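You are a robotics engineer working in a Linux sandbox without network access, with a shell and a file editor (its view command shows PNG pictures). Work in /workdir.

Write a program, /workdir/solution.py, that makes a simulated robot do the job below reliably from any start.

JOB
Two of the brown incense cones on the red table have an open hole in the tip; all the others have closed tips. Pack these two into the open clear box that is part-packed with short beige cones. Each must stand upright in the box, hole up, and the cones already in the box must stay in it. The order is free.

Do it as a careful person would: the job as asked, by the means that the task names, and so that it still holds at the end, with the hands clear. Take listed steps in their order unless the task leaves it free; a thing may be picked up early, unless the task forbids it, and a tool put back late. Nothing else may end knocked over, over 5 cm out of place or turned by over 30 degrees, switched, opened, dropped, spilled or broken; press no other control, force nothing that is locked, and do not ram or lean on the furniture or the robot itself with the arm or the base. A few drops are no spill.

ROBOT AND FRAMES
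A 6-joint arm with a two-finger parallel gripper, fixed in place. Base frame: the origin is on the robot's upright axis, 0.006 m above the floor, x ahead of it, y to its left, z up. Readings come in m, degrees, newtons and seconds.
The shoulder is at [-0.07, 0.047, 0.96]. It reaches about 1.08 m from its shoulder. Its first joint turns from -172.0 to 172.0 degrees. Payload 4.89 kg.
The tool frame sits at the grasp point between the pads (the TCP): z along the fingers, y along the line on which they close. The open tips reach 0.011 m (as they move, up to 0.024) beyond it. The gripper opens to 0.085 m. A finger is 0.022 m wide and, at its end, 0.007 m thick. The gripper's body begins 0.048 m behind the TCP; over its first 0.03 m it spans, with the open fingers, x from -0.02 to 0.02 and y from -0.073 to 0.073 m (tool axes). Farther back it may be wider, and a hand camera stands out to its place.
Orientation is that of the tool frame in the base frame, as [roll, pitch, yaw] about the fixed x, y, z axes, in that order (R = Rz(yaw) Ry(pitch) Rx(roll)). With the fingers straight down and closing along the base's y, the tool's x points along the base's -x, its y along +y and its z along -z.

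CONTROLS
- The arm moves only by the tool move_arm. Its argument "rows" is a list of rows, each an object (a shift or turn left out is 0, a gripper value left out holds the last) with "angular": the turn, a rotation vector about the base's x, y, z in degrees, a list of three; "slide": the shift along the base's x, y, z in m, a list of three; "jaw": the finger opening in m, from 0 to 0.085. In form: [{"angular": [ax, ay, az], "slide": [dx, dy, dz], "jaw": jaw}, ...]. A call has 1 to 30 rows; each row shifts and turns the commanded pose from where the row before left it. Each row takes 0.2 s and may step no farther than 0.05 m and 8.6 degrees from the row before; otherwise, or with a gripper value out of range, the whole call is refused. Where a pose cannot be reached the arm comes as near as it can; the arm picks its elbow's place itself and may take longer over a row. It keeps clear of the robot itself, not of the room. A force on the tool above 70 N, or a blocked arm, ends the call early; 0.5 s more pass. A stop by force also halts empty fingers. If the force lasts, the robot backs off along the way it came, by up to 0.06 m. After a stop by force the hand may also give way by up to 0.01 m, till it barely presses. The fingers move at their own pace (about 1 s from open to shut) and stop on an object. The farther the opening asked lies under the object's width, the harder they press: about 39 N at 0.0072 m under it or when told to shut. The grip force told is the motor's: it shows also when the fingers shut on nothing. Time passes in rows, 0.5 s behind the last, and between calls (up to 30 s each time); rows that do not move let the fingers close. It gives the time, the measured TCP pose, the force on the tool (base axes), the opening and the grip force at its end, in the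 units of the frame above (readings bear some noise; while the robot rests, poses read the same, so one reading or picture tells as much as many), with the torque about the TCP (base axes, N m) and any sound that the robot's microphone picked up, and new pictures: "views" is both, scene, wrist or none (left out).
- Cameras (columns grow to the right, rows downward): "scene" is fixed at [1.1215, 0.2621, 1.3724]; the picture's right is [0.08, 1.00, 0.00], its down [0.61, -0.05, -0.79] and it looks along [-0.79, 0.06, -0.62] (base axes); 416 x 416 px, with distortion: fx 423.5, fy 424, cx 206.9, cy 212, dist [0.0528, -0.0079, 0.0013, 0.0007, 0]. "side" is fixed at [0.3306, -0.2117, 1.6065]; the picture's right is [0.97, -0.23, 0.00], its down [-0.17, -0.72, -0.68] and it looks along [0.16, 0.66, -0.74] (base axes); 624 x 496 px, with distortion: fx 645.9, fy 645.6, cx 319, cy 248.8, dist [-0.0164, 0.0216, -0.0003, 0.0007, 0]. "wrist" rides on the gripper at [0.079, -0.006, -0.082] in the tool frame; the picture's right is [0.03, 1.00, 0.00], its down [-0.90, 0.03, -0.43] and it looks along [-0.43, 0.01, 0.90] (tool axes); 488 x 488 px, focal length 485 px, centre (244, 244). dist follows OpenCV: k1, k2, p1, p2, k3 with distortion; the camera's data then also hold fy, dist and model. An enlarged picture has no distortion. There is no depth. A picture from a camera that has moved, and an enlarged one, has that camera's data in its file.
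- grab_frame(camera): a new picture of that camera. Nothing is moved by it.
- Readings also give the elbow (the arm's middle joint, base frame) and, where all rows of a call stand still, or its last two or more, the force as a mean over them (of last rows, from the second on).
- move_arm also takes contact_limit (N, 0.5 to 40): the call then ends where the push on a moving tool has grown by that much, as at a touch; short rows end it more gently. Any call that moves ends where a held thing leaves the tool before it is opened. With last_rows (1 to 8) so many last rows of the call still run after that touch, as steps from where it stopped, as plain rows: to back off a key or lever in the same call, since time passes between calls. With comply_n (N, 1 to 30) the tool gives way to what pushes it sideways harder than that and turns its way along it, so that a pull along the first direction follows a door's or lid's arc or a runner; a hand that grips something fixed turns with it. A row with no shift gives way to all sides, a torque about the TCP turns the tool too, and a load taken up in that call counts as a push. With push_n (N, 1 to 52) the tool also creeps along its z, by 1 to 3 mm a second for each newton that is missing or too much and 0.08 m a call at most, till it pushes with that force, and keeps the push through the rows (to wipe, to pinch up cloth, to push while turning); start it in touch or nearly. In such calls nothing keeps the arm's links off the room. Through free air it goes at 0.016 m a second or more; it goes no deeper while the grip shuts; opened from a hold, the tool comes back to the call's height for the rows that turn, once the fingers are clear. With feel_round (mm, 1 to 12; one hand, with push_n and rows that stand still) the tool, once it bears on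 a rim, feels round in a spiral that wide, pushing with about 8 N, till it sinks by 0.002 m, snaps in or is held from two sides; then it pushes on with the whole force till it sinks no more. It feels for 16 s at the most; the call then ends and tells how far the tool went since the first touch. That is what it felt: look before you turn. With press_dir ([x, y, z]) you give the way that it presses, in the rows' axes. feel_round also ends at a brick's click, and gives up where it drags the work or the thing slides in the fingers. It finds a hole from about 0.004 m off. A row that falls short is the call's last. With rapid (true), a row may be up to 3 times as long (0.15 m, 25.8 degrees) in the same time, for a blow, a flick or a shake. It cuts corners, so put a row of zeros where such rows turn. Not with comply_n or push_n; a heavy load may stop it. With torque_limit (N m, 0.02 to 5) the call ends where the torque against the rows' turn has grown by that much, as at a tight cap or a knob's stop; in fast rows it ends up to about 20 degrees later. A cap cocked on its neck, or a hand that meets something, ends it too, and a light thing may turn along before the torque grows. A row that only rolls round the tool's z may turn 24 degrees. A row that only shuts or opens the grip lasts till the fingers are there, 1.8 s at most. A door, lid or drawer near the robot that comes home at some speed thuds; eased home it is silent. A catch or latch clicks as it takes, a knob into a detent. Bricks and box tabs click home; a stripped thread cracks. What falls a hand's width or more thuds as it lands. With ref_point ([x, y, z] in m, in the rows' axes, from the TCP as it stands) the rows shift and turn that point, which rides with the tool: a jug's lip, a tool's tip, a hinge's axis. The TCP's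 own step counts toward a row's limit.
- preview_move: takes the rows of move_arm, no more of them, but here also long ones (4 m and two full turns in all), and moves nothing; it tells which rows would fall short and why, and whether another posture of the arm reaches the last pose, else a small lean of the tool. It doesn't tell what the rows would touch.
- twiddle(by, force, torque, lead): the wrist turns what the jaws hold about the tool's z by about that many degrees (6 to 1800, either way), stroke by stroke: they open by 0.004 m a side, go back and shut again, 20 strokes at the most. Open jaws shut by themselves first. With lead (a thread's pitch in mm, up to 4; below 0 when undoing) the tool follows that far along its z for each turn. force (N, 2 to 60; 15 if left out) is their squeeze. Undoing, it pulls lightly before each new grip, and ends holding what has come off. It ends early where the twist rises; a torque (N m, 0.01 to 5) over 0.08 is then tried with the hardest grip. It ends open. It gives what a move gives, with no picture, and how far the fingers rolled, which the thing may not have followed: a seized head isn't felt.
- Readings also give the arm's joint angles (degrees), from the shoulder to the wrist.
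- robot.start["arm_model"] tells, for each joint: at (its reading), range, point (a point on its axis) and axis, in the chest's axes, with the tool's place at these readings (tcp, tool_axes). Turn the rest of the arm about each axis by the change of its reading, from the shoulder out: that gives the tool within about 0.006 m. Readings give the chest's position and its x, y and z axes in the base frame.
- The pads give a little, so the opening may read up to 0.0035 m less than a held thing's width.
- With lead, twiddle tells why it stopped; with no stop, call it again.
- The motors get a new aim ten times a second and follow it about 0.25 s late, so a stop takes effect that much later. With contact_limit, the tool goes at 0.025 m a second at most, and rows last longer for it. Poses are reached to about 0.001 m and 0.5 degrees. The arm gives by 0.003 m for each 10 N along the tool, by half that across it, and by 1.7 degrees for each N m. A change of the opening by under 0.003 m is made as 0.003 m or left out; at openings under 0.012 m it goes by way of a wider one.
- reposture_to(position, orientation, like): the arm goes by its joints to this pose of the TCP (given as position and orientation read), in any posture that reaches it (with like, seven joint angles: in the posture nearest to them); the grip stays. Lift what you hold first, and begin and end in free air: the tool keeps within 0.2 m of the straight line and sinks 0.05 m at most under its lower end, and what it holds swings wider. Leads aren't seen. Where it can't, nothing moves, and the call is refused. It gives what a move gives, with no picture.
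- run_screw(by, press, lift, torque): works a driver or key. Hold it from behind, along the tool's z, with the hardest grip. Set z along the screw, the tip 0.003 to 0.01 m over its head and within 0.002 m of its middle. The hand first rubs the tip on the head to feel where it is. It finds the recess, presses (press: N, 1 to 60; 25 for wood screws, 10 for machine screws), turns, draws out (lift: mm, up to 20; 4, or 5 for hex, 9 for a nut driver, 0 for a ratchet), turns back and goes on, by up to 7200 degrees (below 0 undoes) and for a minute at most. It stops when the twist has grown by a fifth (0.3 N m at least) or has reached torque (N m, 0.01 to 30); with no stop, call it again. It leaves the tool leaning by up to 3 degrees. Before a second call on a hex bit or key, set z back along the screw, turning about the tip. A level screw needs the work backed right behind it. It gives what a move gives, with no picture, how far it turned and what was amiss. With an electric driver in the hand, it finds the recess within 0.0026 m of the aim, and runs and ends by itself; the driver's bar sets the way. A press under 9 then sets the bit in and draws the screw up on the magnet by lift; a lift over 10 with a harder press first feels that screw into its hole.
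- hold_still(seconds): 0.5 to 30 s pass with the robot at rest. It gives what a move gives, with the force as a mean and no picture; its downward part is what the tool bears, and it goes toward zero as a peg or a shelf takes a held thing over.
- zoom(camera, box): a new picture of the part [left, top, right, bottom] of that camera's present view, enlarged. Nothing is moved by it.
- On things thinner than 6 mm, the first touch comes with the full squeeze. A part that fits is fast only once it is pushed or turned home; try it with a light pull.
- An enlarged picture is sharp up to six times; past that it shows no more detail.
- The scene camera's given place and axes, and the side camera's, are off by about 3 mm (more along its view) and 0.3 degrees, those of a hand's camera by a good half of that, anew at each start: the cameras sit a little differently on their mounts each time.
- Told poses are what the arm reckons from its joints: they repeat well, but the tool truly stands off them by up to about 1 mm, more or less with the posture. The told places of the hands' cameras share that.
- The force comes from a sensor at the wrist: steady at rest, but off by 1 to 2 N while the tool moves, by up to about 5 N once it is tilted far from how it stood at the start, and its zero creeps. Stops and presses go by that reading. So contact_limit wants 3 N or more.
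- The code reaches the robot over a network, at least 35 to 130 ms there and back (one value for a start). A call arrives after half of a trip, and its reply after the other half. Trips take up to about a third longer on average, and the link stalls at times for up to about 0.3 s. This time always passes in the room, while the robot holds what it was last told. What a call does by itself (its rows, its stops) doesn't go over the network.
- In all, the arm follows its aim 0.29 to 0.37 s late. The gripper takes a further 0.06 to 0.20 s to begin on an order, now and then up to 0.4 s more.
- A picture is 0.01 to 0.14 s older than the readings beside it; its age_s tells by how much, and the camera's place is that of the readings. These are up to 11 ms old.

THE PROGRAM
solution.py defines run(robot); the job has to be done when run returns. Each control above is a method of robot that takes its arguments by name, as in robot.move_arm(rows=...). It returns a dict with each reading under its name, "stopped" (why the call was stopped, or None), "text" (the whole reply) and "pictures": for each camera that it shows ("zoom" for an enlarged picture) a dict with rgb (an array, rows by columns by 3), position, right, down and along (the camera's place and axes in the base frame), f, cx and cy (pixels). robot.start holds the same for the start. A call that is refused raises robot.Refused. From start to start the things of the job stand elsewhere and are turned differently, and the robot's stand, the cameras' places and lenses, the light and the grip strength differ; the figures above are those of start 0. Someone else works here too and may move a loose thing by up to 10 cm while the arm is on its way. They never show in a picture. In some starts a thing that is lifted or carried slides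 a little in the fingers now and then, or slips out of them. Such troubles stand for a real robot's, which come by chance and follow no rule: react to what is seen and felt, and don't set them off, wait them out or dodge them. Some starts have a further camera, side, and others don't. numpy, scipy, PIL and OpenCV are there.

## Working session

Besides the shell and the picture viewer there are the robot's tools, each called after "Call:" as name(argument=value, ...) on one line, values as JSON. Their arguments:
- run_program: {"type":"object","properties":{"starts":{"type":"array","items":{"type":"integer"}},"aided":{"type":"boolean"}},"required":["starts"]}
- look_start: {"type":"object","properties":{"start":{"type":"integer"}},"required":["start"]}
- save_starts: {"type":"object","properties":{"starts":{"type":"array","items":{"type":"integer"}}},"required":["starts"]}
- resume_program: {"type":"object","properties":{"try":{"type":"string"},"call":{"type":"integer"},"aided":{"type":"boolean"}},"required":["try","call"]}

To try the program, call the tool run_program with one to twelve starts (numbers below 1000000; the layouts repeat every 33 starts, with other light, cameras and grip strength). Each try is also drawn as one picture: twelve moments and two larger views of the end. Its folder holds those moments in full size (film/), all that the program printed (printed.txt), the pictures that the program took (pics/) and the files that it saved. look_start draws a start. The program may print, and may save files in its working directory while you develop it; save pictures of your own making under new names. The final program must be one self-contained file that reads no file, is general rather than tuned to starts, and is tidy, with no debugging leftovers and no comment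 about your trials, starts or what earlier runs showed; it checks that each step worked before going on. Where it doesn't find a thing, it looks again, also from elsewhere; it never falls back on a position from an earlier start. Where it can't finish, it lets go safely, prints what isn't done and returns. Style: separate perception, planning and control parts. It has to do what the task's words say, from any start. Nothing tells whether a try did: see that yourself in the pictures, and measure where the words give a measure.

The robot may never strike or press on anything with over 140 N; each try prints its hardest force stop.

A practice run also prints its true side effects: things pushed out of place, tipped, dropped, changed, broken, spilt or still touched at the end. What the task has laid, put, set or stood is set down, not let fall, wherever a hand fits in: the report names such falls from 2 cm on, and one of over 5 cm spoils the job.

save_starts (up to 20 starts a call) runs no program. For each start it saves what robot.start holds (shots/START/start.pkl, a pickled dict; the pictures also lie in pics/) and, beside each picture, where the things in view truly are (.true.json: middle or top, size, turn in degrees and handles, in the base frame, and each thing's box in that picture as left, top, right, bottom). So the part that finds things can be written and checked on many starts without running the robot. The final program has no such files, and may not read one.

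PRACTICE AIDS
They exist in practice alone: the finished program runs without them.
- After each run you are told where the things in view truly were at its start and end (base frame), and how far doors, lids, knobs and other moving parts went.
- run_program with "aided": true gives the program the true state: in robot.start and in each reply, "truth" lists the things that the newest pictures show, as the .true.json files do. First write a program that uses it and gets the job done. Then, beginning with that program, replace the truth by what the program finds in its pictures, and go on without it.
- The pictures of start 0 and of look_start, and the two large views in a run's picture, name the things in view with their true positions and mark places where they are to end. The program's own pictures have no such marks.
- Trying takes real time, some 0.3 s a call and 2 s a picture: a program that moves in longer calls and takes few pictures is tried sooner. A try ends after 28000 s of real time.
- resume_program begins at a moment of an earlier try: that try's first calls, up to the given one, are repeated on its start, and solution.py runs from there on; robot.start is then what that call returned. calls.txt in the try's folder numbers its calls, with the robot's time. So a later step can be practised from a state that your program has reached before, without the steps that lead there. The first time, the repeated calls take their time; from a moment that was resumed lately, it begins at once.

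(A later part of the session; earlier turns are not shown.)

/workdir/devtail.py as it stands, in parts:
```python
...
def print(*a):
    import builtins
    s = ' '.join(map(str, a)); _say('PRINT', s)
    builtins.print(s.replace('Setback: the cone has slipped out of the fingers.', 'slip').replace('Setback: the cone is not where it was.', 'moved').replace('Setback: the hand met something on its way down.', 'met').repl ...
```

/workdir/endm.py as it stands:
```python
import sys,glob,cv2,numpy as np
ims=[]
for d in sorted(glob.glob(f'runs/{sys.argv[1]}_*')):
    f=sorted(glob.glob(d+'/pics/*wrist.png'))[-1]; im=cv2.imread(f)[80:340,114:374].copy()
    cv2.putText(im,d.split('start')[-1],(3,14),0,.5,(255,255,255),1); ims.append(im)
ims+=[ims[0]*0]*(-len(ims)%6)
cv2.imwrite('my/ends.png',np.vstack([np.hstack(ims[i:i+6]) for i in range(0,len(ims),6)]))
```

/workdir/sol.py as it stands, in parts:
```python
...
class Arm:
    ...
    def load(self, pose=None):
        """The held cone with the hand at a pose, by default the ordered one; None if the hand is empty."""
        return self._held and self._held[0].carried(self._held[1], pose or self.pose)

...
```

View /workdir/my/ends.png

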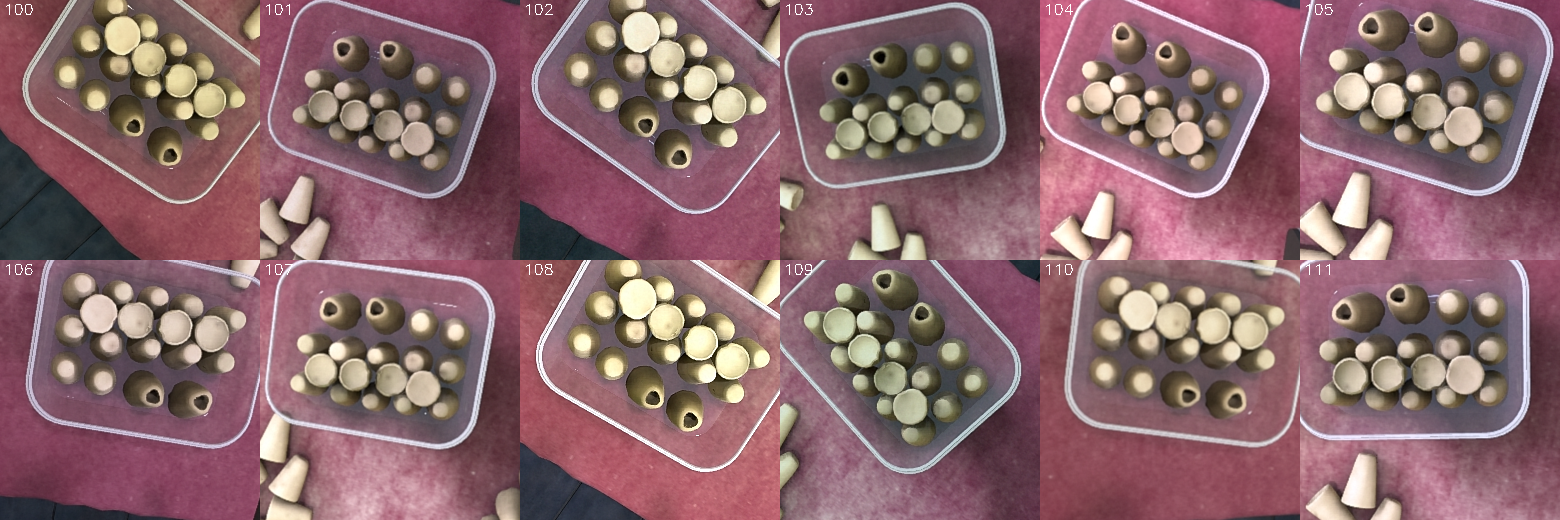

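View /workdir/runs/034_start102/film.png

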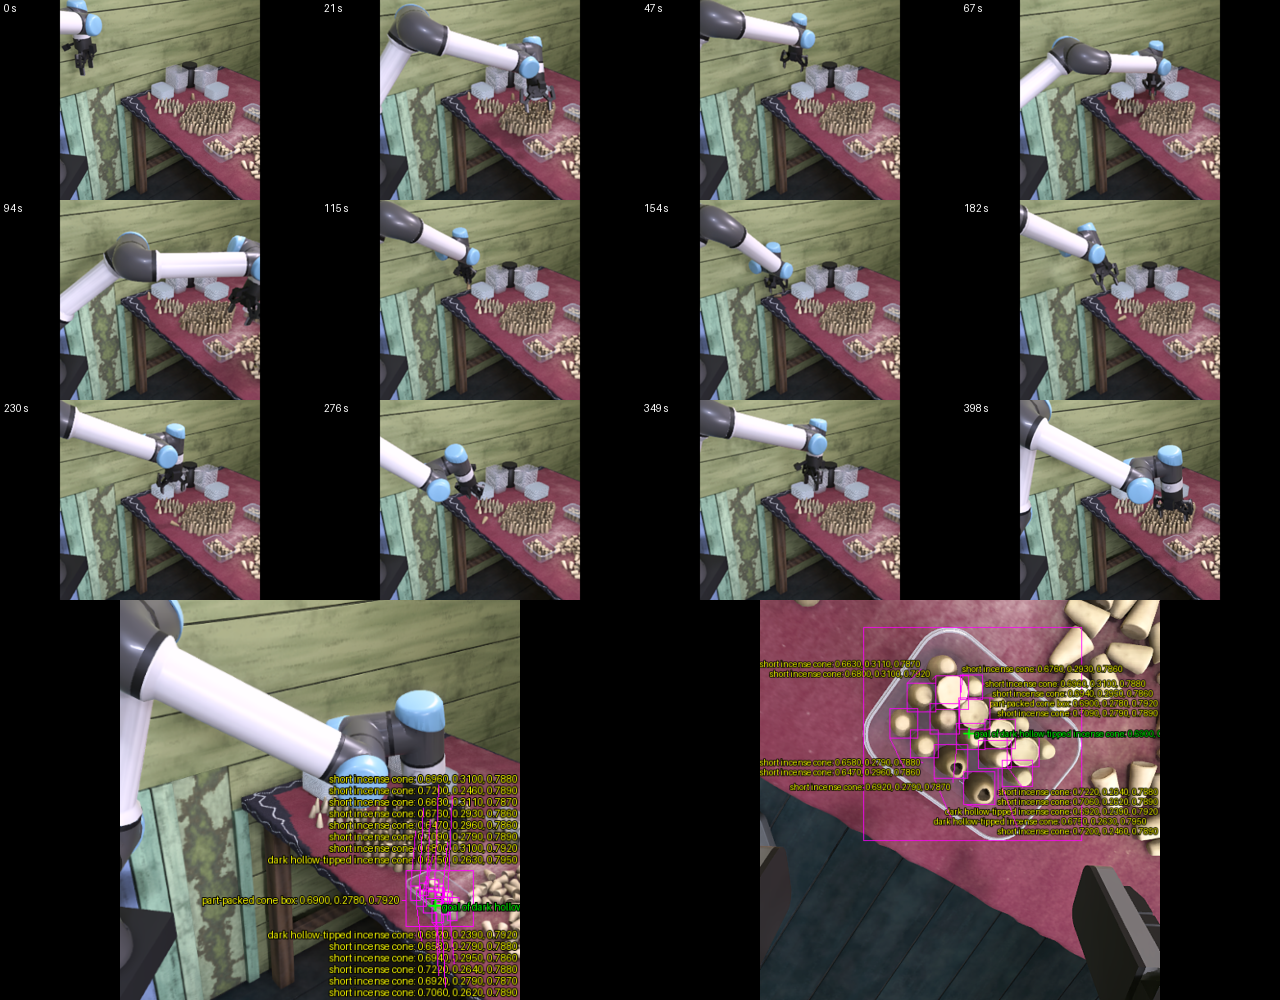

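Call:
run_program(starts=[112,113,114,115,116,117,118,119,120,121,122,123])

```text
start 112: the program ran to its end; ended at 182 s after 70 calls; force stops 0; side effects: none; picture: runs/035_start112/film.png
truly, at the start (base frame, m): dark hollow-tipped incense cone middle [0.467, 0.823, 0.773], turned -119.0 degrees; open box top [0.637, 0.37, 0.755], turned -53.0 degrees; dark hollow-tipped incense cone middle [0.254, 0.725, 0.776], turned -136.0 degrees; short incense cone middle [0.665, 0.336, 0.772], turned -53.0 degrees; short incense cone middle [0.652, 0.352, 0.772], turned -53.0 degrees; short incense cone middle [0.668, 0.353, 0.771], turned -52.0 degrees; short incense cone middle [0.606, 0.373, 0.771], turned -53.0 degrees; short incense cone middle [0.682, 0.35, 0.771], turned -52.0 degrees; part-packed cone box middle [0.637, 0.37, 0.775], turned -53.0 degrees; short incense cone middle [0.655, 0.369, 0.771], turned -53.0 degrees; short incense cone middle [0.639, 0.37, 0.77], turned -52.0 degrees; short incense cone middle [0.743, 0.305, 0.76], turned -70.0 degrees; short incense cone middle [0.776, 0.271, 0.761], turned -168.0 degrees; short incense cone middle [0.788, 0.255, 0.76], turned -170.0 degrees; short incense cone middle [0.671, 0.368, 0.768], turned -53.0 degrees; short incense cone middle [0.642, 0.386, 0.769], turned -53.0 degrees
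truly, at the end (base frame, m): dark hollow-tipped incense cone middle [0.637, 0.334, 0.775], turned 14.0 degrees; open box top [0.637, 0.37, 0.755], turned -53.0 degrees; dark hollow-tipped incense cone middle [0.616, 0.355, 0.778], turned -164.0 degrees; short incense cone middle [0.63, 0.402, 0.775], turned -51.0 degrees; short incense cone middle [0.655, 0.369, 0.771], turned -53.0 degrees; short incense cone middle [0.642, 0.386, 0.769], turned -53.0 degrees; short incense cone middle [0.668, 0.353, 0.771], turned -53.0 degrees; short incense cone middle [0.646, 0.401, 0.771], turned -53.0 degrees; short incense cone middle [0.659, 0.385, 0.769], turned -53.0 degrees; part-packed cone box middle [0.637, 0.37, 0.775], turned -53.0 degrees; short incense cone middle [0.631, 0.418, 0.772], turned -52.0 degrees; short incense cone middle [0.672, 0.368, 0.768], turned -52.0 degrees; short incense cone middle [0.639, 0.37, 0.77], turned -52.0 degrees; short incense cone middle [0.652, 0.353, 0.772], turned -53.0 degrees; short incense cone middle [0.683, 0.35, 0.771], turned -53.0 degrees; short incense cone middle [0.625, 0.387, 0.769], turned -51.0 degrees
Both hollow cones stand in the box, hole up.

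start 113: the program ran to its end; ended at 466 s after 180 calls; force stops 0; side effects: none; picture: runs/035_start113/film.png
truly, at the start (base frame, m): dark hollow-tipped incense cone middle [0.371, 0.614, 0.774], turned -88.0 degrees; open box top [0.689, 0.327, 0.756], turned -39.0 degrees; dark hollow-tipped incense cone middle [0.534, 0.738, 0.777], turned 154.0 degrees; pale slim incense cone middle [0.352, 0.713, 0.772], turned -82.0 degrees; pale slim incense cone middle [0.39, 0.679, 0.775], turned -46.0 degrees; pale slim incense cone middle [0.418, 0.624, 0.772], turned -34.0 degrees; pale slim incense cone middle [0.409, 0.659, 0.772], turned -46.0 degrees
truly, at the end (base frame, m): dark hollow-tipped incense cone middle [0.699, 0.289, 0.776], turned 22.0 degrees; open box top [0.689, 0.327, 0.756], turned -39.0 degrees; dark hollow-tipped incense cone middle [0.676, 0.308, 0.779], turned -106.0 degrees; short incense cone middle [0.707, 0.331, 0.773], turned -39.0 degrees; short incense cone middle [0.723, 0.318, 0.773], turned -38.0 degrees; short incense cone middle [0.674, 0.357, 0.777], turned -37.0 degrees; short incense cone middle [0.69, 0.344, 0.77], turned -39.0 degrees; part-packed cone box middle [0.689, 0.327, 0.776], turned -39.0 degrees; short incense cone middle [0.738, 0.319, 0.773], turned -38.0 degrees; short incense cone middle [0.723, 0.334, 0.77], turned -39.0 degrees; short incense cone middle [0.707, 0.314, 0.773], turned -39.0 degrees; short incense cone middle [0.706, 0.347, 0.77], turned -39.0 degrees; short incense cone middle [0.724, 0.301, 0.773], turned -39.0 degrees; short incense cone middle [0.69, 0.359, 0.772], turned -39.0 degrees; short incense cone middle [0.69, 0.328, 0.771], turned -38.0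 degrees; short incense cone middle [0.673, 0.34, 0.77], turned -37.0 degrees
Setback: the cone has slipped out of the fingers.
Setback: the cone has slipped out of the fingers.
Setback: the cone has slipped out of the fingers.
Setback: the cone has slid in the fingers.
Setback: the cone has slid in the fingers.
Both hollow cones stand in the box, hole up.

start 114: the program ran to its end; ended at 182 s after 69 calls; force stops 0; side effects: none; picture: runs/035_start114/film.png
truly, at the start (base frame, m): dark hollow-tipped incense cone middle [0.591, 0.799, 0.78], turned 30.0 degrees; open box top [0.701, 0.325, 0.762], turned -59.0 degrees; dark hollow-tipped incense cone middle [0.355, 0.696, 0.783], turned -26.0 degrees; pale slim incense cone middle [0.382, 0.597, 0.779], turned -73.0 degrees; pale slim incense cone middle [0.385, 0.651, 0.778], turned -11.0 degrees; pale slim incense cone middle [0.389, 0.675, 0.781], turned -46.0 degrees; pale slim incense cone middle [0.408, 0.655, 0.778], turned -46.0 degrees; pale slim incense cone middle [0.449, 0.588, 0.779], turned 3.0 degrees; pale slim incense cone middle [0.408, 0.699, 0.778], turned -46.0 degrees; pale slim incense cone middle [0.428, 0.664, 0.778], turned -46.0 degrees; pale slim incense cone middle [0.429, 0.69, 0.778], turned -46.0 degrees
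truly, at the end (base frame, m): dark hollow-tipped incense cone middle [0.694, 0.286, 0.782], turned 12.0 degrees; open box top [0.7, 0.324, 0.762], turned -59.0 degrees; dark hollow-tipped incense cone middle [0.676, 0.311, 0.785], turned -96.0 degrees; short incense cone middle [0.696, 0.358, 0.783], turned -57.0 degrees; short incense cone middle [0.679, 0.362, 0.777], turned -59.0 degrees; short incense cone middle [0.699, 0.373, 0.779], turned -58.0 degrees; short incense cone middle [0.706, 0.34, 0.776], turned -59.0 degrees; short incense cone middle [0.66, 0.35, 0.776], turned -59.0 degrees; short incense cone middle [0.668, 0.332, 0.779], turned -59.0 degrees; short incense cone middle [0.689, 0.342, 0.776], turned -57.0 degrees; short incense cone middle [0.711, 0.354, 0.778], turned -59.0 degrees; mottled tan incense cone middle [0.641, 0.443, 0.782], turned -46.0 degrees; short incense cone middle [0.717, 0.322, 0.779], turned -59.0 degrees; part-packed cone box middle [0.7, 0.324, 0.783], turned -59.0 degrees; mottled tan incense cone middle [0.683, 0.46, 0.782], turned -46.0 degrees; mottled tan incense cone middle [0.663, 0.451, 0.776], turned -46.0 degrees
Both hollow cones stand in the box, hole up.

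start 115: the program ran to its end; ended at 236 s after 83 calls; force stops 0; side effects: none; picture: runs/035_start115/film.png
truly, at the start (base frame, m): dark hollow-tipped incense cone middle [0.63, 0.676, 0.78], turned 110.0 degrees; open box top [0.666, 0.22, 0.762], turned -54.0 degrees; dark hollow-tipped incense cone middle [0.309, 0.628, 0.783], turned -177.0 degrees; short incense cone middle [0.693, 0.186, 0.779], turned -54.0 degrees; short incense cone middle [0.635, 0.224, 0.778], turned -54.0 degrees; short incense cone middle [0.68, 0.203, 0.779], turned -54.0 degrees; short incense cone middle [0.696, 0.203, 0.779], turned -53.0 degrees; part-packed cone box middle [0.666, 0.22, 0.782], turned -54.0 degrees; short incense cone middle [0.684, 0.219, 0.779], turned -54.0 degrees; short incense cone middle [0.667, 0.221, 0.777], turned -53.0 degrees; short incense cone middle [0.711, 0.199, 0.779], turned -53.0 degrees; short incense cone middle [0.625, 0.242, 0.776], turned -54.0 degrees; short incense cone middle [0.671, 0.236, 0.776], turned -54.0 degrees; short incense cone middle [0.654, 0.237, 0.776], turned -52.0 degrees; short incense cone middle [0.659, 0.253, 0.783], turned -53.0 degrees; short incense cone middle [0.7, 0.218, 0.776], turned -54.0 degrees
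truly, at the end (base frame, m): dark hollow-tipped incense cone middle [0.663, 0.183, 0.782], turned -68.0 degrees; open box top [0.666, 0.22, 0.762], turned -54.0 degrees; dark hollow-tipped incense cone middle [0.65, 0.204, 0.785], turned -25.0 degrees; short incense cone middle [0.635, 0.224, 0.778], turned -54.0 degrees; short incense cone middle [0.659, 0.253, 0.783], turned -52.0 degrees; short incense cone middle [0.625, 0.242, 0.776], turned -54.0 degrees; part-packed cone box middle [0.666, 0.22, 0.782], turned -54.0 degrees; short incense cone middle [0.671, 0.236, 0.776], turned -54.0 degrees; short incense cone middle [0.684, 0.219, 0.779], turned -54.0 degrees; short incense cone middle [0.654, 0.237, 0.776], turned -52.0 degrees; short incense cone middle [0.642, 0.256, 0.777], turned -54.0 degrees; short incense cone middle [0.667, 0.221, 0.777], turned -53.0 degrees; short incense cone middle [0.68, 0.203, 0.779], turned -54.0 degrees; short incense cone middle [0.696, 0.203, 0.778], turned -53.0 degrees; short incense cone middle [0.661, 0.268, 0.779], turned -53.0 degrees; short incense cone middle [0.675, 0.251, 0.778], turned -54.0 degrees
Setback: the cone is not where it was.
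Both hollow cones stand in the box, hole up.

start 116: the program ran to its end; ended at 181 s after 70 calls; force stops 0; side effects: none; picture: runs/035_start116/film.png
truly, at the start (base frame, m): dark hollow-tipped incense cone middle [0.284, 0.597, 0.783], turned -67.0 degrees; open box top [0.648, 0.323, 0.765], turned -28.0 degrees; dark hollow-tipped incense cone middle [0.444, 0.806, 0.787], turned 8.0 degrees; short incense cone middle [0.618, 0.313, 0.782], turned -28.0 degrees; short incense cone middle [0.686, 0.304, 0.782], turned -28.0 degrees; short incense cone middle [0.668, 0.314, 0.783], turned -28.0 degrees; short incense cone middle [0.682, 0.321, 0.782], turned -28.0 degrees; part-packed cone box middle [0.648, 0.323, 0.786], turned -28.0 degrees; short incense cone middle [0.664, 0.33, 0.782], turned -28.0 degrees; short incense cone middle [0.601, 0.325, 0.78], turned -28.0 degrees; short incense cone middle [0.649, 0.324, 0.781], turned -27.0 degrees; short incense cone middle [0.645, 0.34, 0.78], turned -28.0 degrees; short incense cone middle [0.627, 0.35, 0.787], turned -27.0 degrees; short incense cone middle [0.629, 0.334, 0.779], turned -27.0 degrees; short incense cone middle [0.697, 0.324, 0.782], turned -28.0 degrees; short incense cone middle [0.782, 0.26, 0.772], turned -166.0 degrees
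truly, at the end (base frame, m): dark hollow-tipped incense cone middle [0.665, 0.291, 0.785], turned 111.0 degrees; open box top [0.647, 0.323, 0.765], turned -28.0 degrees; dark hollow-tipped incense cone middle [0.634, 0.3, 0.789], turned 23.0 degrees; short incense cone middle [0.627, 0.35, 0.786], turned -29.0 degrees; short incense cone middle [0.645, 0.34, 0.78], turned -29.0 degrees; short incense cone middle [0.664, 0.331, 0.782], turned -28.0 degrees; short incense cone middle [0.642, 0.355, 0.782], turned -28.0 degrees; short incense cone middle [0.622, 0.364, 0.783], turned -27.0 degrees; short incense cone middle [0.682, 0.322, 0.782], turned -29.0 degrees; short incense cone middle [0.66, 0.346, 0.78], turned -28.0 degrees; part-packed cone box middle [0.647, 0.323, 0.786], turned -28.0 degrees; short incense cone middle [0.61, 0.345, 0.78], turned -28.0 degrees; short incense cone middle [0.679, 0.337, 0.779], turned -27.0 degrees; short incense cone middle [0.628, 0.333, 0.779], turned -25.0 degrees; short incense cone middle [0.648, 0.325, 0.781], turned -25.0 degrees; short incense cone middle [0.668, 0.315, 0.783], turned -28.0 degrees
Both hollow cones stand in the box, hole up.

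start 117: the program ran to its end; ended at 182 s after 72 calls; force stops 0; side effects: none; picture: runs/035_start117/film.png
truly, at the start (base frame, m): dark hollow-tipped incense cone middle [0.282, 0.522, 0.772], turned 48.0 degrees; open box top [0.62, 0.273, 0.754], turned -48.0 degrees; dark hollow-tipped incense cone middle [0.25, 0.671, 0.775], turned -44.0 degrees; mottled tan incense cone middle [0.505, 0.408, 0.774], turned -44.0 degrees; mottled tan incense cone middle [0.47, 0.428, 0.768], turned -44.0 degrees; mottled tan incense cone middle [0.492, 0.428, 0.768], turned -44.0 degrees; mottled tan incense cone middle [0.459, 0.448, 0.768], turned -44.0 degrees; mottled tan incense cone middle [0.515, 0.43, 0.774], turned -44.0 degrees; mottled tan incense cone middle [0.53, 0.413, 0.771], turned -44.0 degrees; mottled tan incense cone middle [0.546, 0.396, 0.77], turned -44.0 degrees; mottled tan incense cone middle [0.464, 0.47, 0.774], turned -44.0 degrees; mottled tan incense cone middle [0.481, 0.455, 0.768], turned -44.0 degrees; mottled tan incense cone middle [0.502, 0.447, 0.768], turned -44.0 degrees; mottled tan incense cone middle [0.551, 0.418, 0.773], turned -44.0 degrees; mottled tan incense cone middle [0.536, 0.435, 0.769], turned -44.0 degrees; mottled tan incense cone middle [0.523, 0.452, 0.769], turned -44.0 degrees
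truly, at the end (base frame, m): dark hollow-tipped incense cone middle [0.626, 0.233, 0.774], turned 29.0 degrees; open box top [0.62, 0.273, 0.754], turned -48.0 degrees; dark hollow-tipped incense cone middle [0.6, 0.254, 0.777], turned -51.0 degrees; short incense cone middle [0.61, 0.305, 0.775], turned -47.0 degrees; short incense cone middle [0.623, 0.29, 0.768], turned -48.0 degrees; short incense cone middle [0.638, 0.274, 0.771], turned -48.0 degrees; short incense cone middle [0.61, 0.32, 0.771], turned -47.0 degrees; short incense cone middle [0.626, 0.305, 0.77], turned -48.0 degrees; short incense cone middle [0.592, 0.306, 0.769], turned -48.0 degrees; short incense cone middle [0.64, 0.29, 0.768], turned -48.0 degrees; part-packed cone box middle [0.62, 0.273, 0.775], turned -48.0 degrees; short incense cone middle [0.652, 0.259, 0.771], turned -48.0 degrees; short incense cone middle [0.606, 0.289, 0.768], turned -47.0 degrees; short incense cone middle [0.621, 0.274, 0.769], turned -47.0 degrees; short incense cone middle [0.654, 0.274, 0.768], turned -48.0 degrees; short incense cone middle [0.588, 0.274, 0.771], turned -48.0 degrees
Both hollow cones stand in the box, hole up.

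start 118: the program ran to its end; ended at 181 s after 69 calls; force stops 0; side effects: none; picture: runs/035_start118/film.png
truly, at the start (base frame, m): dark hollow-tipped incense cone middle [0.318, 0.579, 0.772], turned 11.0 degrees; open box top [0.672, 0.27, 0.754], turned -47.0 degrees; dark hollow-tipped incense cone middle [0.291, 0.63, 0.775], turned -174.0 degrees; pale slim incense cone middle [0.373, 0.563, 0.77], turned -35.0 degrees; mottled tan incense cone middle [0.5, 0.455, 0.768], turned -44.0 degrees; mottled tan incense cone middle [0.511, 0.436, 0.768], turned -44.0 degrees; mottled tan incense cone middle [0.506, 0.477, 0.773], turned -44.0 degrees; pale slim incense cone middle [0.427, 0.553, 0.773], turned -63.0 degrees; mottled tan incense cone middle [0.49, 0.494, 0.768], turned -44.0 degrees; mottled tan incense cone middle [0.533, 0.434, 0.768], turned -44.0 degrees; mottled tan incense cone middle [0.523, 0.462, 0.768], turned -44.0 degrees; mottled tan incense cone middle [0.546, 0.415, 0.773], turned -44.0 degrees; mottled tan incense cone middle [0.497, 0.516, 0.768], turned -44.0 degrees; pale slim incense cone middle [0.425, 0.58, 0.77], turned -44.0 degrees; mottled tan incense cone middle [0.512, 0.5, 0.768], turned -44.0 degrees; mottled tan incense cone middle [0.527, 0.484, 0.768], turned -44.0 degrees
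truly, at the end (base frame, m): dark hollow-tipped incense cone middle [0.678, 0.229, 0.774], turned -13.0 degrees; open box top [0.672, 0.27, 0.754], turned -47.0 degrees; dark hollow-tipped incense cone middle [0.655, 0.248, 0.777], turned -16.0 degrees; short incense cone middle [0.661, 0.302, 0.774], turned -45.0 degrees; short incense cone middle [0.64, 0.27, 0.77], turned -47.0 degrees; short incense cone middle [0.628, 0.287, 0.768], turned -47.0 degrees; short incense cone middle [0.644, 0.303, 0.768], turned -47.0 degrees; short incense cone middle [0.675, 0.287, 0.768], turned -47.0 degrees; part-packed cone box middle [0.672, 0.27, 0.774], turned -47.0 degrees; short incense cone middle [0.658, 0.286, 0.767], turned -46.0 degrees; short incense cone middle [0.69, 0.271, 0.77], turned -47.0 degrees; short incense cone middle [0.673, 0.271, 0.769], turned -46.0 degrees; short incense cone middle [0.661, 0.317, 0.771], turned -46.0 degrees; short incense cone middle [0.688, 0.254, 0.771], turned -47.0 degrees; short incense cone middle [0.677, 0.302, 0.77], turned -47.0 degrees; short incense cone middle [0.704, 0.257, 0.77], turned -47.0 degrees
Setback: the cone is not where it was.
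Both hollow cones stand in the box, hole up.

start 119: the program ran to its end; ended at 206 s after 70 calls; force stops 0; side effects: none; picture: runs/035_start119/film.png
truly, at the start (base frame, m): dark hollow-tipped incense cone middle [0.205, 0.578, 0.786], turned 140.0 degrees; open box top [0.598, 0.337, 0.768], turned -28.0 degrees; dark hollow-tipped incense cone middle [0.311, 0.509, 0.789], turned 171.0 degrees; pale slim incense cone middle [0.352, 0.567, 0.784], turned -53.0 degrees; mottled tan incense cone middle [0.377, 0.497, 0.782], turned -89.0 degrees; pale slim incense cone middle [0.31, 0.627, 0.784], turned -40.0 degrees; pale slim incense cone middle [0.285, 0.636, 0.784], turned -40.0 degrees; pale slim incense cone middle [0.364, 0.607, 0.785], turned -40.0 degrees; pale slim incense cone middle [0.332, 0.628, 0.784], turned -40.0 degrees; mottled tan incense cone middle [0.406, 0.554, 0.782], turned -59.0 degrees; mottled tan incense cone middle [0.413, 0.526, 0.782], turned -40.0 degrees; pale slim incense cone middle [0.357, 0.627, 0.787], turned -40.0 degrees; pale slim incense cone middle [0.303, 0.647, 0.784], turned -40.0 degrees; pale slim incense cone middle [0.386, 0.609, 0.788], turned -40.0 degrees; pale slim incense cone middle [0.264, 0.654, 0.786], turned -40.0 degrees; pale slim incense cone middle [0.324, 0.648, 0.784], turned -40.0 degrees
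truly, at the end (base frame, m): dark hollow-tipped incense cone middle [0.613, 0.301, 0.788], turned 2.0 degrees; open box top [0.598, 0.337, 0.768], turned -28.0 degrees; dark hollow-tipped incense cone middle [0.589, 0.318, 0.791], turned -4.0 degrees; short incense cone middle [0.578, 0.364, 0.788], turned -27.0 degrees; short incense cone middle [0.568, 0.327, 0.784], turned -28.0 degrees; short incense cone middle [0.596, 0.354, 0.782], turned -28.0 degrees; part-packed cone box middle [0.598, 0.337, 0.788], turned -28.0 degrees; short incense cone middle [0.551, 0.339, 0.782], turned -28.0 degrees; short incense cone middle [0.615, 0.344, 0.784], turned -28.0 degrees; short incense cone middle [0.58, 0.347, 0.781], turned -27.0 degrees; short incense cone middle [0.561, 0.359, 0.782], turned -28.0 degrees; short incense cone middle [0.6, 0.338, 0.783], turned -28.0 degrees; short incense cone middle [0.633, 0.334, 0.784], turned -28.0 degrees; short incense cone middle [0.618, 0.327, 0.785], turned -28.0 degrees; short incense cone middle [0.593, 0.369, 0.784], turned -28.0 degrees; short incense cone middle [0.573, 0.378, 0.785], turned -27.0 degrees
Setback: the cone is not where it was.
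Both hollow cones stand in the box, hole up.

start 120: the program ran to its end; ended at 389 s after 137 calls; force stops 0; side effects: cone dark tipped; cone dark on the floor; picture: runs/035_start120/film.png
truly, at the start (base frame, m): dark hollow-tipped incense cone middle [0.231, 0.649, 0.777], turned -36.0 degrees; open box top [0.642, 0.391, 0.759], turned -39.0 degrees; dark hollow-tipped incense cone middle [0.444, 0.857, 0.78], turned -73.0 degrees; mottled tan incense cone middle [0.464, 0.537, 0.773], turned -38.0 degrees; mottled tan incense cone middle [0.451, 0.556, 0.773], turned -38.0 degrees; mottled tan incense cone middle [0.501, 0.521, 0.779], turned -38.0 degrees; mottled tan incense cone middle [0.486, 0.539, 0.774], turned -38.0 degrees; mottled tan incense cone middle [0.454, 0.578, 0.779], turned -38.0 degrees; mottled tan incense cone middle [0.473, 0.565, 0.773], turned -38.0 degrees; mottled tan incense cone middle [0.508, 0.543, 0.779], turned -38.0 degrees; mottled tan incense cone middle [0.437, 0.593, 0.773], turned -38.0 degrees; mottled tan incense cone middle [0.494, 0.559, 0.773], turned -38.0 degrees; mottled tan incense cone middle [0.525, 0.528, 0.776], turned -38.0 degrees; mottled tan incense cone middle [0.475, 0.587, 0.774], turned -38.0 degrees; mottled tan incense cone middle [0.458, 0.602, 0.773], turned -38.0 degrees; mottled tan incense cone middle [0.514, 0.566, 0.775], turned -38.0 degrees
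truly, at the end (base frame, m): dark hollow-tipped incense cone middle [0.958, 0.497, 0.005], turned 102.0 degrees; open box top [0.642, 0.391, 0.759], turned -39.0 degrees; dark hollow-tipped incense cone middle [0.653, 0.353, 0.782], turned 77.0 degrees; short incense cone middle [0.963, 0.378, 0.835], turned 3.0 degrees; short incense cone middle [0.98, 0.4, 0.831], turned -10.0 degrees; short incense cone middle [0.978, 0.373, 0.828], turned -9.0 degrees; short incense cone middle [0.951, 0.356, 0.818], turned -108.0 degrees; short incense cone middle [0.967, 0.315, 0.831], turned 95.0 degrees; short incense cone middle [0.963, 0.377, 0.811], turned -171.0 degrees; short incense cone middle [0.984, 0.406, 0.817], turned -62.0 degrees; short incense cone middle [0.995, 0.347, 0.824], turned 163.0 degrees; short incense cone middle [0.965, 0.328, 0.817], turned -46.0 degrees; short incense cone middle [1.019, 0.373, 0.832], turned -21.0 degrees; short incense cone middle [0.991, 0.395, 0.81], turned 130.0 degrees; short incense cone middle [0.977, 0.353, 0.808], turned -50.0 degrees; short incense cone middle [0.973, 0.378, 0.798], turned -108.0 degrees
Setback: the cone is not where it was.
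Setback: the cone has slipped out of the fingers.
Not done: 1 of 2 hollow cones are packed; no further hollow cone was found.

start 121: the program ran to its end; ended at 520 s after 200 calls; force stops 0; side effects: none; picture: runs/035_start121/film.png
truly, at the start (base frame, m): dark hollow-tipped incense cone middle [0.623, 0.733, 0.772], turned 136.0 degrees; open box top [0.674, 0.301, 0.754], turned -61.0 degrees; dark hollow-tipped incense cone middle [0.356, 0.692, 0.775], turned -57.0 degrees; mottled tan incense cone middle [0.57, 0.435, 0.774], turned -49.0 degrees; mottled tan incense cone middle [0.537, 0.459, 0.768], turned -49.0 degrees; mottled tan incense cone middle [0.558, 0.456, 0.769], turned -49.0 degrees; mottled tan incense cone middle [0.528, 0.479, 0.768], turned -49.0 degrees; mottled tan incense cone middle [0.581, 0.456, 0.774], turned -49.0 degrees; mottled tan incense cone middle [0.595, 0.437, 0.771], turned -49.0 degrees; mottled tan incense cone middle [0.609, 0.419, 0.77], turned -49.0 degrees; mottled tan incense cone middle [0.551, 0.484, 0.768], turned -49.0 degrees; mottled tan incense cone middle [0.535, 0.501, 0.774], turned -49.0 degrees; mottled tan incense cone middle [0.57, 0.474, 0.768], turned -49.0 degrees; mottled tan incense cone middle [0.617, 0.44, 0.773], turned -49.0 degrees; mottled tan incense cone middle [0.603, 0.458, 0.769], turned -49.0 degrees; mottled tan incense cone middle [0.592, 0.477, 0.77], turned -49.0 degrees
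truly, at the end (base frame, m): dark hollow-tipped incense cone middle [0.669, 0.261, 0.774], turned 36.0 degrees; open box top [0.675, 0.301, 0.754], turned -60.0 degrees; dark hollow-tipped incense cone middle [0.655, 0.287, 0.777], turned -101.0 degrees; short incense cone middle [0.672, 0.335, 0.775], turned -59.0 degrees; short incense cone middle [0.692, 0.298, 0.771], turned -60.0 degrees; short incense cone middle [0.681, 0.317, 0.769], turned -60.0 degrees; short incense cone middle [0.703, 0.281, 0.771], turned -60.0 degrees; part-packed cone box middle [0.675, 0.301, 0.775], turned -60.0 degrees; short incense cone middle [0.687, 0.331, 0.771], turned -60.0 degrees; short incense cone middle [0.698, 0.313, 0.769], turned -60.0 degrees; short incense cone middle [0.675, 0.35, 0.771], turned -60.0 degrees; short incense cone middle [0.676, 0.301, 0.77], turned -60.0 degrees; short incense cone middle [0.708, 0.295, 0.768], turned -60.0 degrees; short incense cone middle [0.686, 0.282, 0.772], turned -61.0 degrees; short incense cone middle [0.664, 0.32, 0.768], turned -59.0 degrees; short incense cone middle [0.655, 0.339, 0.769], turned -60.0 degrees
Setback: the cone is not where it was.
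Setback: the cone has slipped out of the fingers.
Setback: the cone has slipped out of the fingers.
Setback: the cone has slipped out of the fingers.
Setback: the cone has slipped out of the fingers.
Setback: the cone has slipped out of the fingers.
Both hollow cones stand in the box, hole up.

start 122: the program ran to its end; ended at 138 s after 52 calls; force stops 0; side effects: none; picture: runs/035_start122/film.png
truly, at the start (base frame, m): dark hollow-tipped incense cone middle [0.515, 0.703, 0.772], turned 30.0 degrees; open box top [0.626, 0.259, 0.754], turned -54.0 degrees; dark hollow-tipped incense cone middle [0.449, 0.708, 0.775], turned -112.0 degrees; pale slim incense cone middle [0.328, 0.62, 0.773], turned -47.0 degrees; pale slim incense cone middle [0.347, 0.6, 0.77], turned -47.0 degrees
truly, at the end (base frame, m): dark hollow-tipped incense cone middle [0.626, 0.217, 0.774], turned 1.0 degrees; open box top [0.626, 0.257, 0.754], turned -54.0 degrees; dark hollow-tipped incense cone middle [0.604, 0.24, 0.777], turned 9.0 degrees; short incense cone middle [0.594, 0.261, 0.77], turned -54.0 degrees; short incense cone middle [0.619, 0.29, 0.772], turned -52.0 degrees; short incense cone middle [0.584, 0.28, 0.768], turned -54.0 degrees; part-packed cone box middle [0.626, 0.257, 0.774], turned -54.0 degrees; short incense cone middle [0.631, 0.274, 0.768], turned -54.0 degrees; short incense cone middle [0.643, 0.256, 0.771], turned -54.0 degrees; short incense cone middle [0.613, 0.274, 0.768], turned -52.0 degrees; short incense cone middle [0.601, 0.293, 0.768], turned -54.0 degrees; short incense cone middle [0.627, 0.258, 0.769], turned -52.0 degrees; short incense cone middle [0.639, 0.24, 0.771], turned -54.0 degrees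; short incense cone middle [0.656, 0.24, 0.77], turned -54.0 degrees; short incense cone middle [0.634, 0.289, 0.77], turned -54.0 degrees; short incense cone middle [0.621, 0.306, 0.771], turned -52.0 degrees
Both hollow cones stand in the box, hole up.

start 123: the program ran to its end; ended at 405 s after 152 calls; force stops 0; side effects: none; picture: runs/035_start123/film.png
truly, at the start (base frame, m): dark hollow-tipped incense cone middle [0.458, 0.496, 0.776], turned -44.0 degrees; open box top [0.694, 0.265, 0.758], turned -56.0 degrees; dark hollow-tipped incense cone middle [0.36, 0.671, 0.779], turned -23.0 degrees; short incense cone middle [0.663, 0.271, 0.775], turned -56.0 degrees; short incense cone middle [0.654, 0.289, 0.773], turned -56.0 degrees; part-packed cone box middle [0.694, 0.265, 0.779], turned -56.0 degrees; short incense cone middle [0.689, 0.299, 0.78], turned -55.0 degrees; short incense cone middle [0.707, 0.247, 0.776], turned -57.0 degrees; short incense cone middle [0.696, 0.266, 0.774], turned -56.0 degrees; short incense cone middle [0.683, 0.283, 0.772], turned -55.0 degrees; short incense cone middle [0.712, 0.264, 0.775], turned -56.0 degrees; short incense cone middle [0.672, 0.302, 0.773], turned -56.0 degrees; short incense cone middle [0.7, 0.282, 0.773], turned -56.0 degrees; short incense cone middle [0.719, 0.23, 0.775], turned -56.0 degrees; short incense cone middle [0.724, 0.247, 0.775], turned -56.0 degrees; short incense cone middle [0.704, 0.296, 0.775], turned -56.0 degrees
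truly, at the end (base frame, m): dark hollow-tipped incense cone middle [0.691, 0.228, 0.778], turned -28.0 degrees; open box top [0.694, 0.265, 0.758], turned -56.0 degrees; dark hollow-tipped incense cone middle [0.676, 0.253, 0.781], turned 99.0 degrees; short incense cone middle [0.663, 0.271, 0.775], turned -56.0 degrees; short incense cone middle [0.689, 0.299, 0.779], turned -55.0 degrees; short incense cone middle [0.654, 0.289, 0.773], turned -56.0 degrees; part-packed cone box middle [0.694, 0.265, 0.779], turned -56.0 degrees; short incense cone middle [0.7, 0.282, 0.773], turned -56.0 degrees; short incense cone middle [0.672, 0.302, 0.773], turned -56.0 degrees; short incense cone middle [0.683, 0.283, 0.772], turned -55.0 degrees; short incense cone middle [0.712, 0.264, 0.775], turned -56.0 degrees; short incense cone middle [0.696, 0.266, 0.774], turned -56.0 degrees; short incense cone middle [0.707, 0.247, 0.776], turned -57.0 degrees; short incense cone middle [0.724, 0.247, 0.775], turned -56.0 degrees; short incense cone middle [0.691, 0.314, 0.775], turned -55.0 degrees; short incense cone middle [0.704, 0.296, 0.775], turned -56.0 degrees
Setback: the cone has slipped out of the fingers.
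Setback: the cone has slipped out of the fingers.
Setback: the cone has slipped out of the fingers.
Setback: the cone is not where it was.
Both hollow cones stand in the box, hole up.
```

```bash
cd /workdir && head -3 runs/035_start120/calls.txt | cut -c1-300; sed -n 50,80p runs/035_start120/calls.txt | cut -c1-110; ls runs/035_start120/pics | grep png | tr '\n' ' ' | cut -c1-700
```

```text
1 1.6 s move_arm
2 4.3 s move_arm
3 6.6 s move_arm
50 155.2 s move_arm
51 160.1 s move_arm
52 163.4 s move_arm
53 166.8 s move_arm
54 168.4 s move_arm
55 170.0 s move_arm
56 171.4 s move_arm
57 173.6 s move_arm
58 176.2 s move_arm
59 178.0 s move_arm
60 179.2 s move_arm
61 182.3 s move_arm
62 189.0 s move_arm
63 190.5 s move_arm
64 193.2 s move_arm
65 195.1 s move_arm
66 197.2 s move_arm
67 199.0 s move_arm
68 207.4 s move_arm
69 211.1 s move_arm
70 213.8 s move_arm
71 217.2 s move_arm
72 219.3 s move_arm
73 220.8 s move_arm
74 222.6 s move_arm
75 224.3 s move_arm
76 227.4 s move_arm
77 228.9 s move_arm
78 230.3 s move_arm
79 231.7 s move_arm
80 234.8 s move_arm
000_scene.png 000_side.png 000_wrist.png 001_wrist.png 002_wrist.png 003_wrist.png 005_wrist.png 006_wrist.png 008_wrist.png 009_wrist.png 011_wrist.png 012_wrist.png 013_wrist.png 015_wrist.png 016_wrist.png 017_wrist.png 019_wrist.png 020_wrist.png 021_wrist.png 023_wrist.png 024_wrist.png 026_wrist.png 027_wrist.png 029_wrist.png 030_wrist.png 031_wrist.png 033_wrist.png 035_wrist.png 037_wrist.png 041_wrist.png 042_wrist.png 043_wrist.png 045_wrist.png 046_wrist.png 049_wrist.png 050_wrist.png 051_wrist.png 058_wrist.png 059_wrist.png 061_wrist.png 062_wrist.png 063_wrist.png 065_wrist.png 066_wrist.png 068_wrist.png 069_wrist.png 071_wrist.png 072_wrist.png 073_wrist.png 074_wrist.png 0
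```

View /workdir/runs/035_start120/film.png

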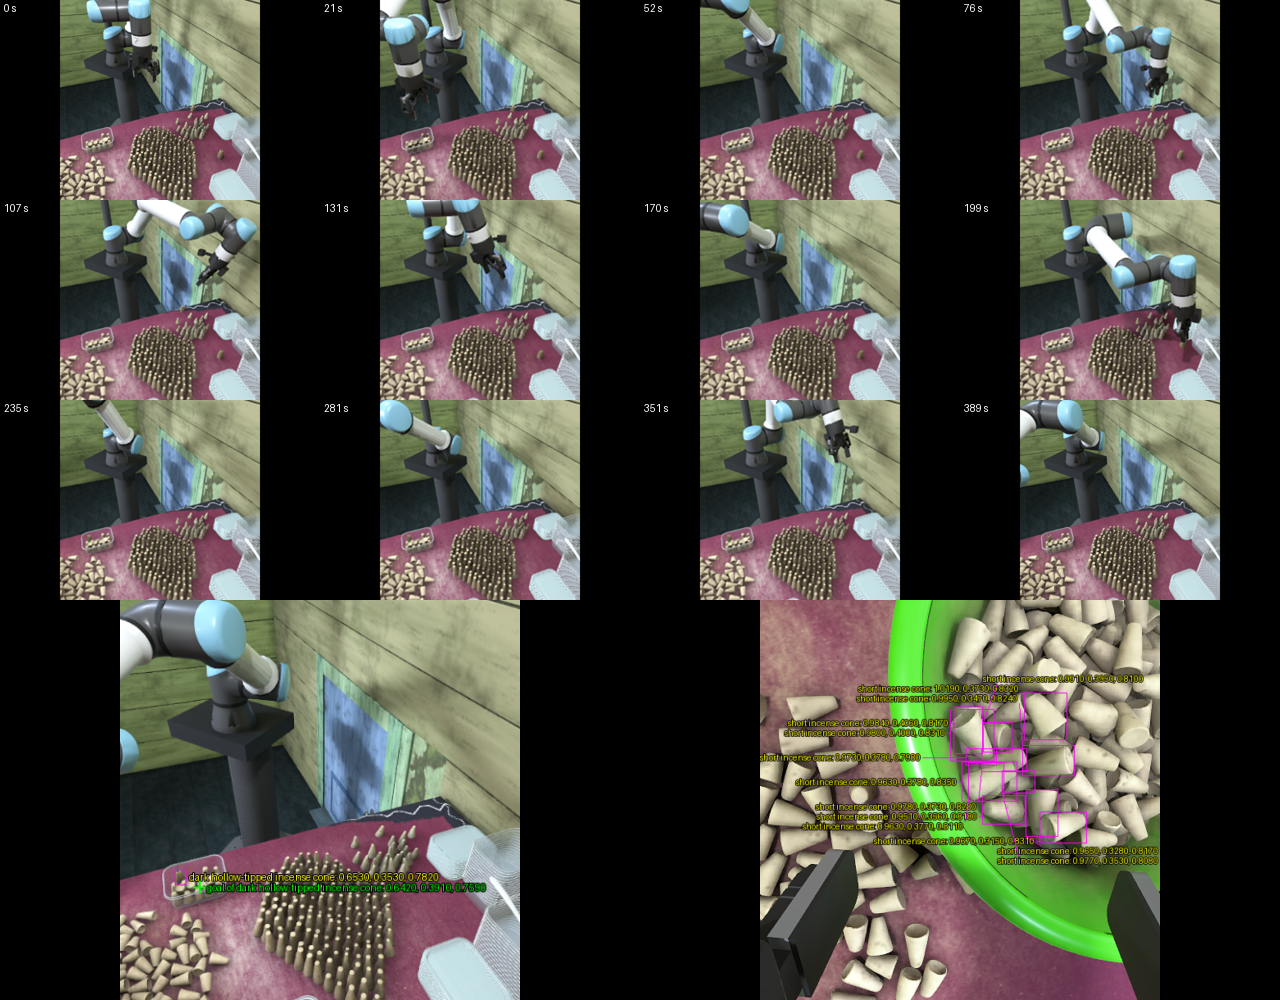

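```bash
cd /workdir && sed -n 22,42p runs/035_start120/calls.txt | tr '\n' ';'; python3 - <<'E'
import cv2,numpy as np,json
ims=[]
for n in (24,31,33,35,37,41):
    f=f'runs/035_start120/pics/{n:03d}_wrist'; im=cv2.resize(cv2.imread(f+'.png'),(260,260),interpolation=cv2.INTER_AREA); cv2.putText(im,str(n),(3,14),0,.5,(255,255,255),1); ims.append(im); print(n,json.load(open(f+'.json'))['position'])
cv2.imwrite('my/g.png',np.hstack(ims))
E
```

```text
22 64.0 s move_arm;23 65.5 s move_arm;24 67.0 s move_arm;25 70.2 s move_arm;26 75.8 s move_arm;27 78.5 s move_arm;28 79.9 s move_arm;29 94.3 s move_arm;30 96.9 s move_arm;31 99.1 s move_arm;32 100.7 s move_arm;33 102.3 s move_arm;34 103.9 s move_arm;35 106.8 s move_arm;36 108.7 s move_arm;37 111.4 s move_arm;38 113.3 s move_arm;39 115.4 s move_arm;40 117.2 s move_arm;41 123.0 s move_arm;42 124.8 s move_arm;24 [0.9016, 0.0933, 1.1573]
31 [0.4898, 0.8664, 1.0567]
33 [0.3995, 0.8964, 1.0574]
35 [0.2126, 0.5731, 0.9591]
37 [0.2127, 0.5732, 0.9152]
41 [0.2146, 0.5914, 1.1575]
```

View /workdir/my/g.png

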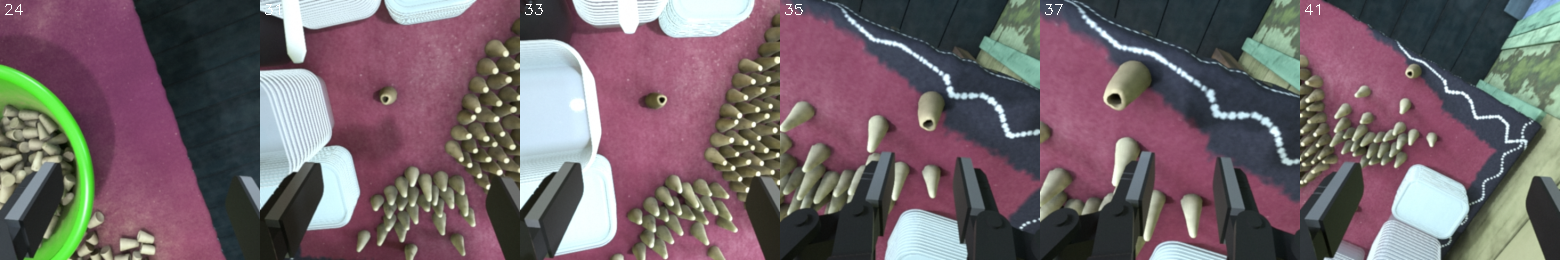

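```bash
cd /workdir && cmp solution.py my/final_v1.py && echo same && wc -l solution.py src/*.py && ls && ls runs 2>/dev/null | tail -30; python3 endm.py 035
```

```text
same
  1986 solution.py
   326 src/a_geometry.py
   642 src/b_perception.py
   491 src/c_planning.py
   140 src/d_control.py
   387 src/e_job.py
  3972 total
__pycache__
aided1.py
aided2.py
build.sh
common.py
data.py
devtail.py
e1.py
ed.py
endm.py
exp1.py
exp2.py
exp3.py
gl.py
grid.py
grips.py
h_box.py
h_drop.py
lg.sh
mkly.py
mkres.py
mont.py
my
pics
replay.py
runs
shots
sol.py
solution.py
src
start0
summ.py
t.py
t2.py
t3.py
t4.py
t5.py
t6.py
t7.py
t8.py
t9.py
032_start27
033_start1
033_start11
033_start13
033_start16
033_start5
034_start100
034_start101
034_start102
034_start103
034_start104
034_start105
034_start106
034_start107
034_start108
034_start109
034_start110
034_start111
035_start112
035_start113
035_start114
035_start115
035_start116
035_start117
035_start118
035_start119
035_start120
035_start121
035_start122
035_start123
```

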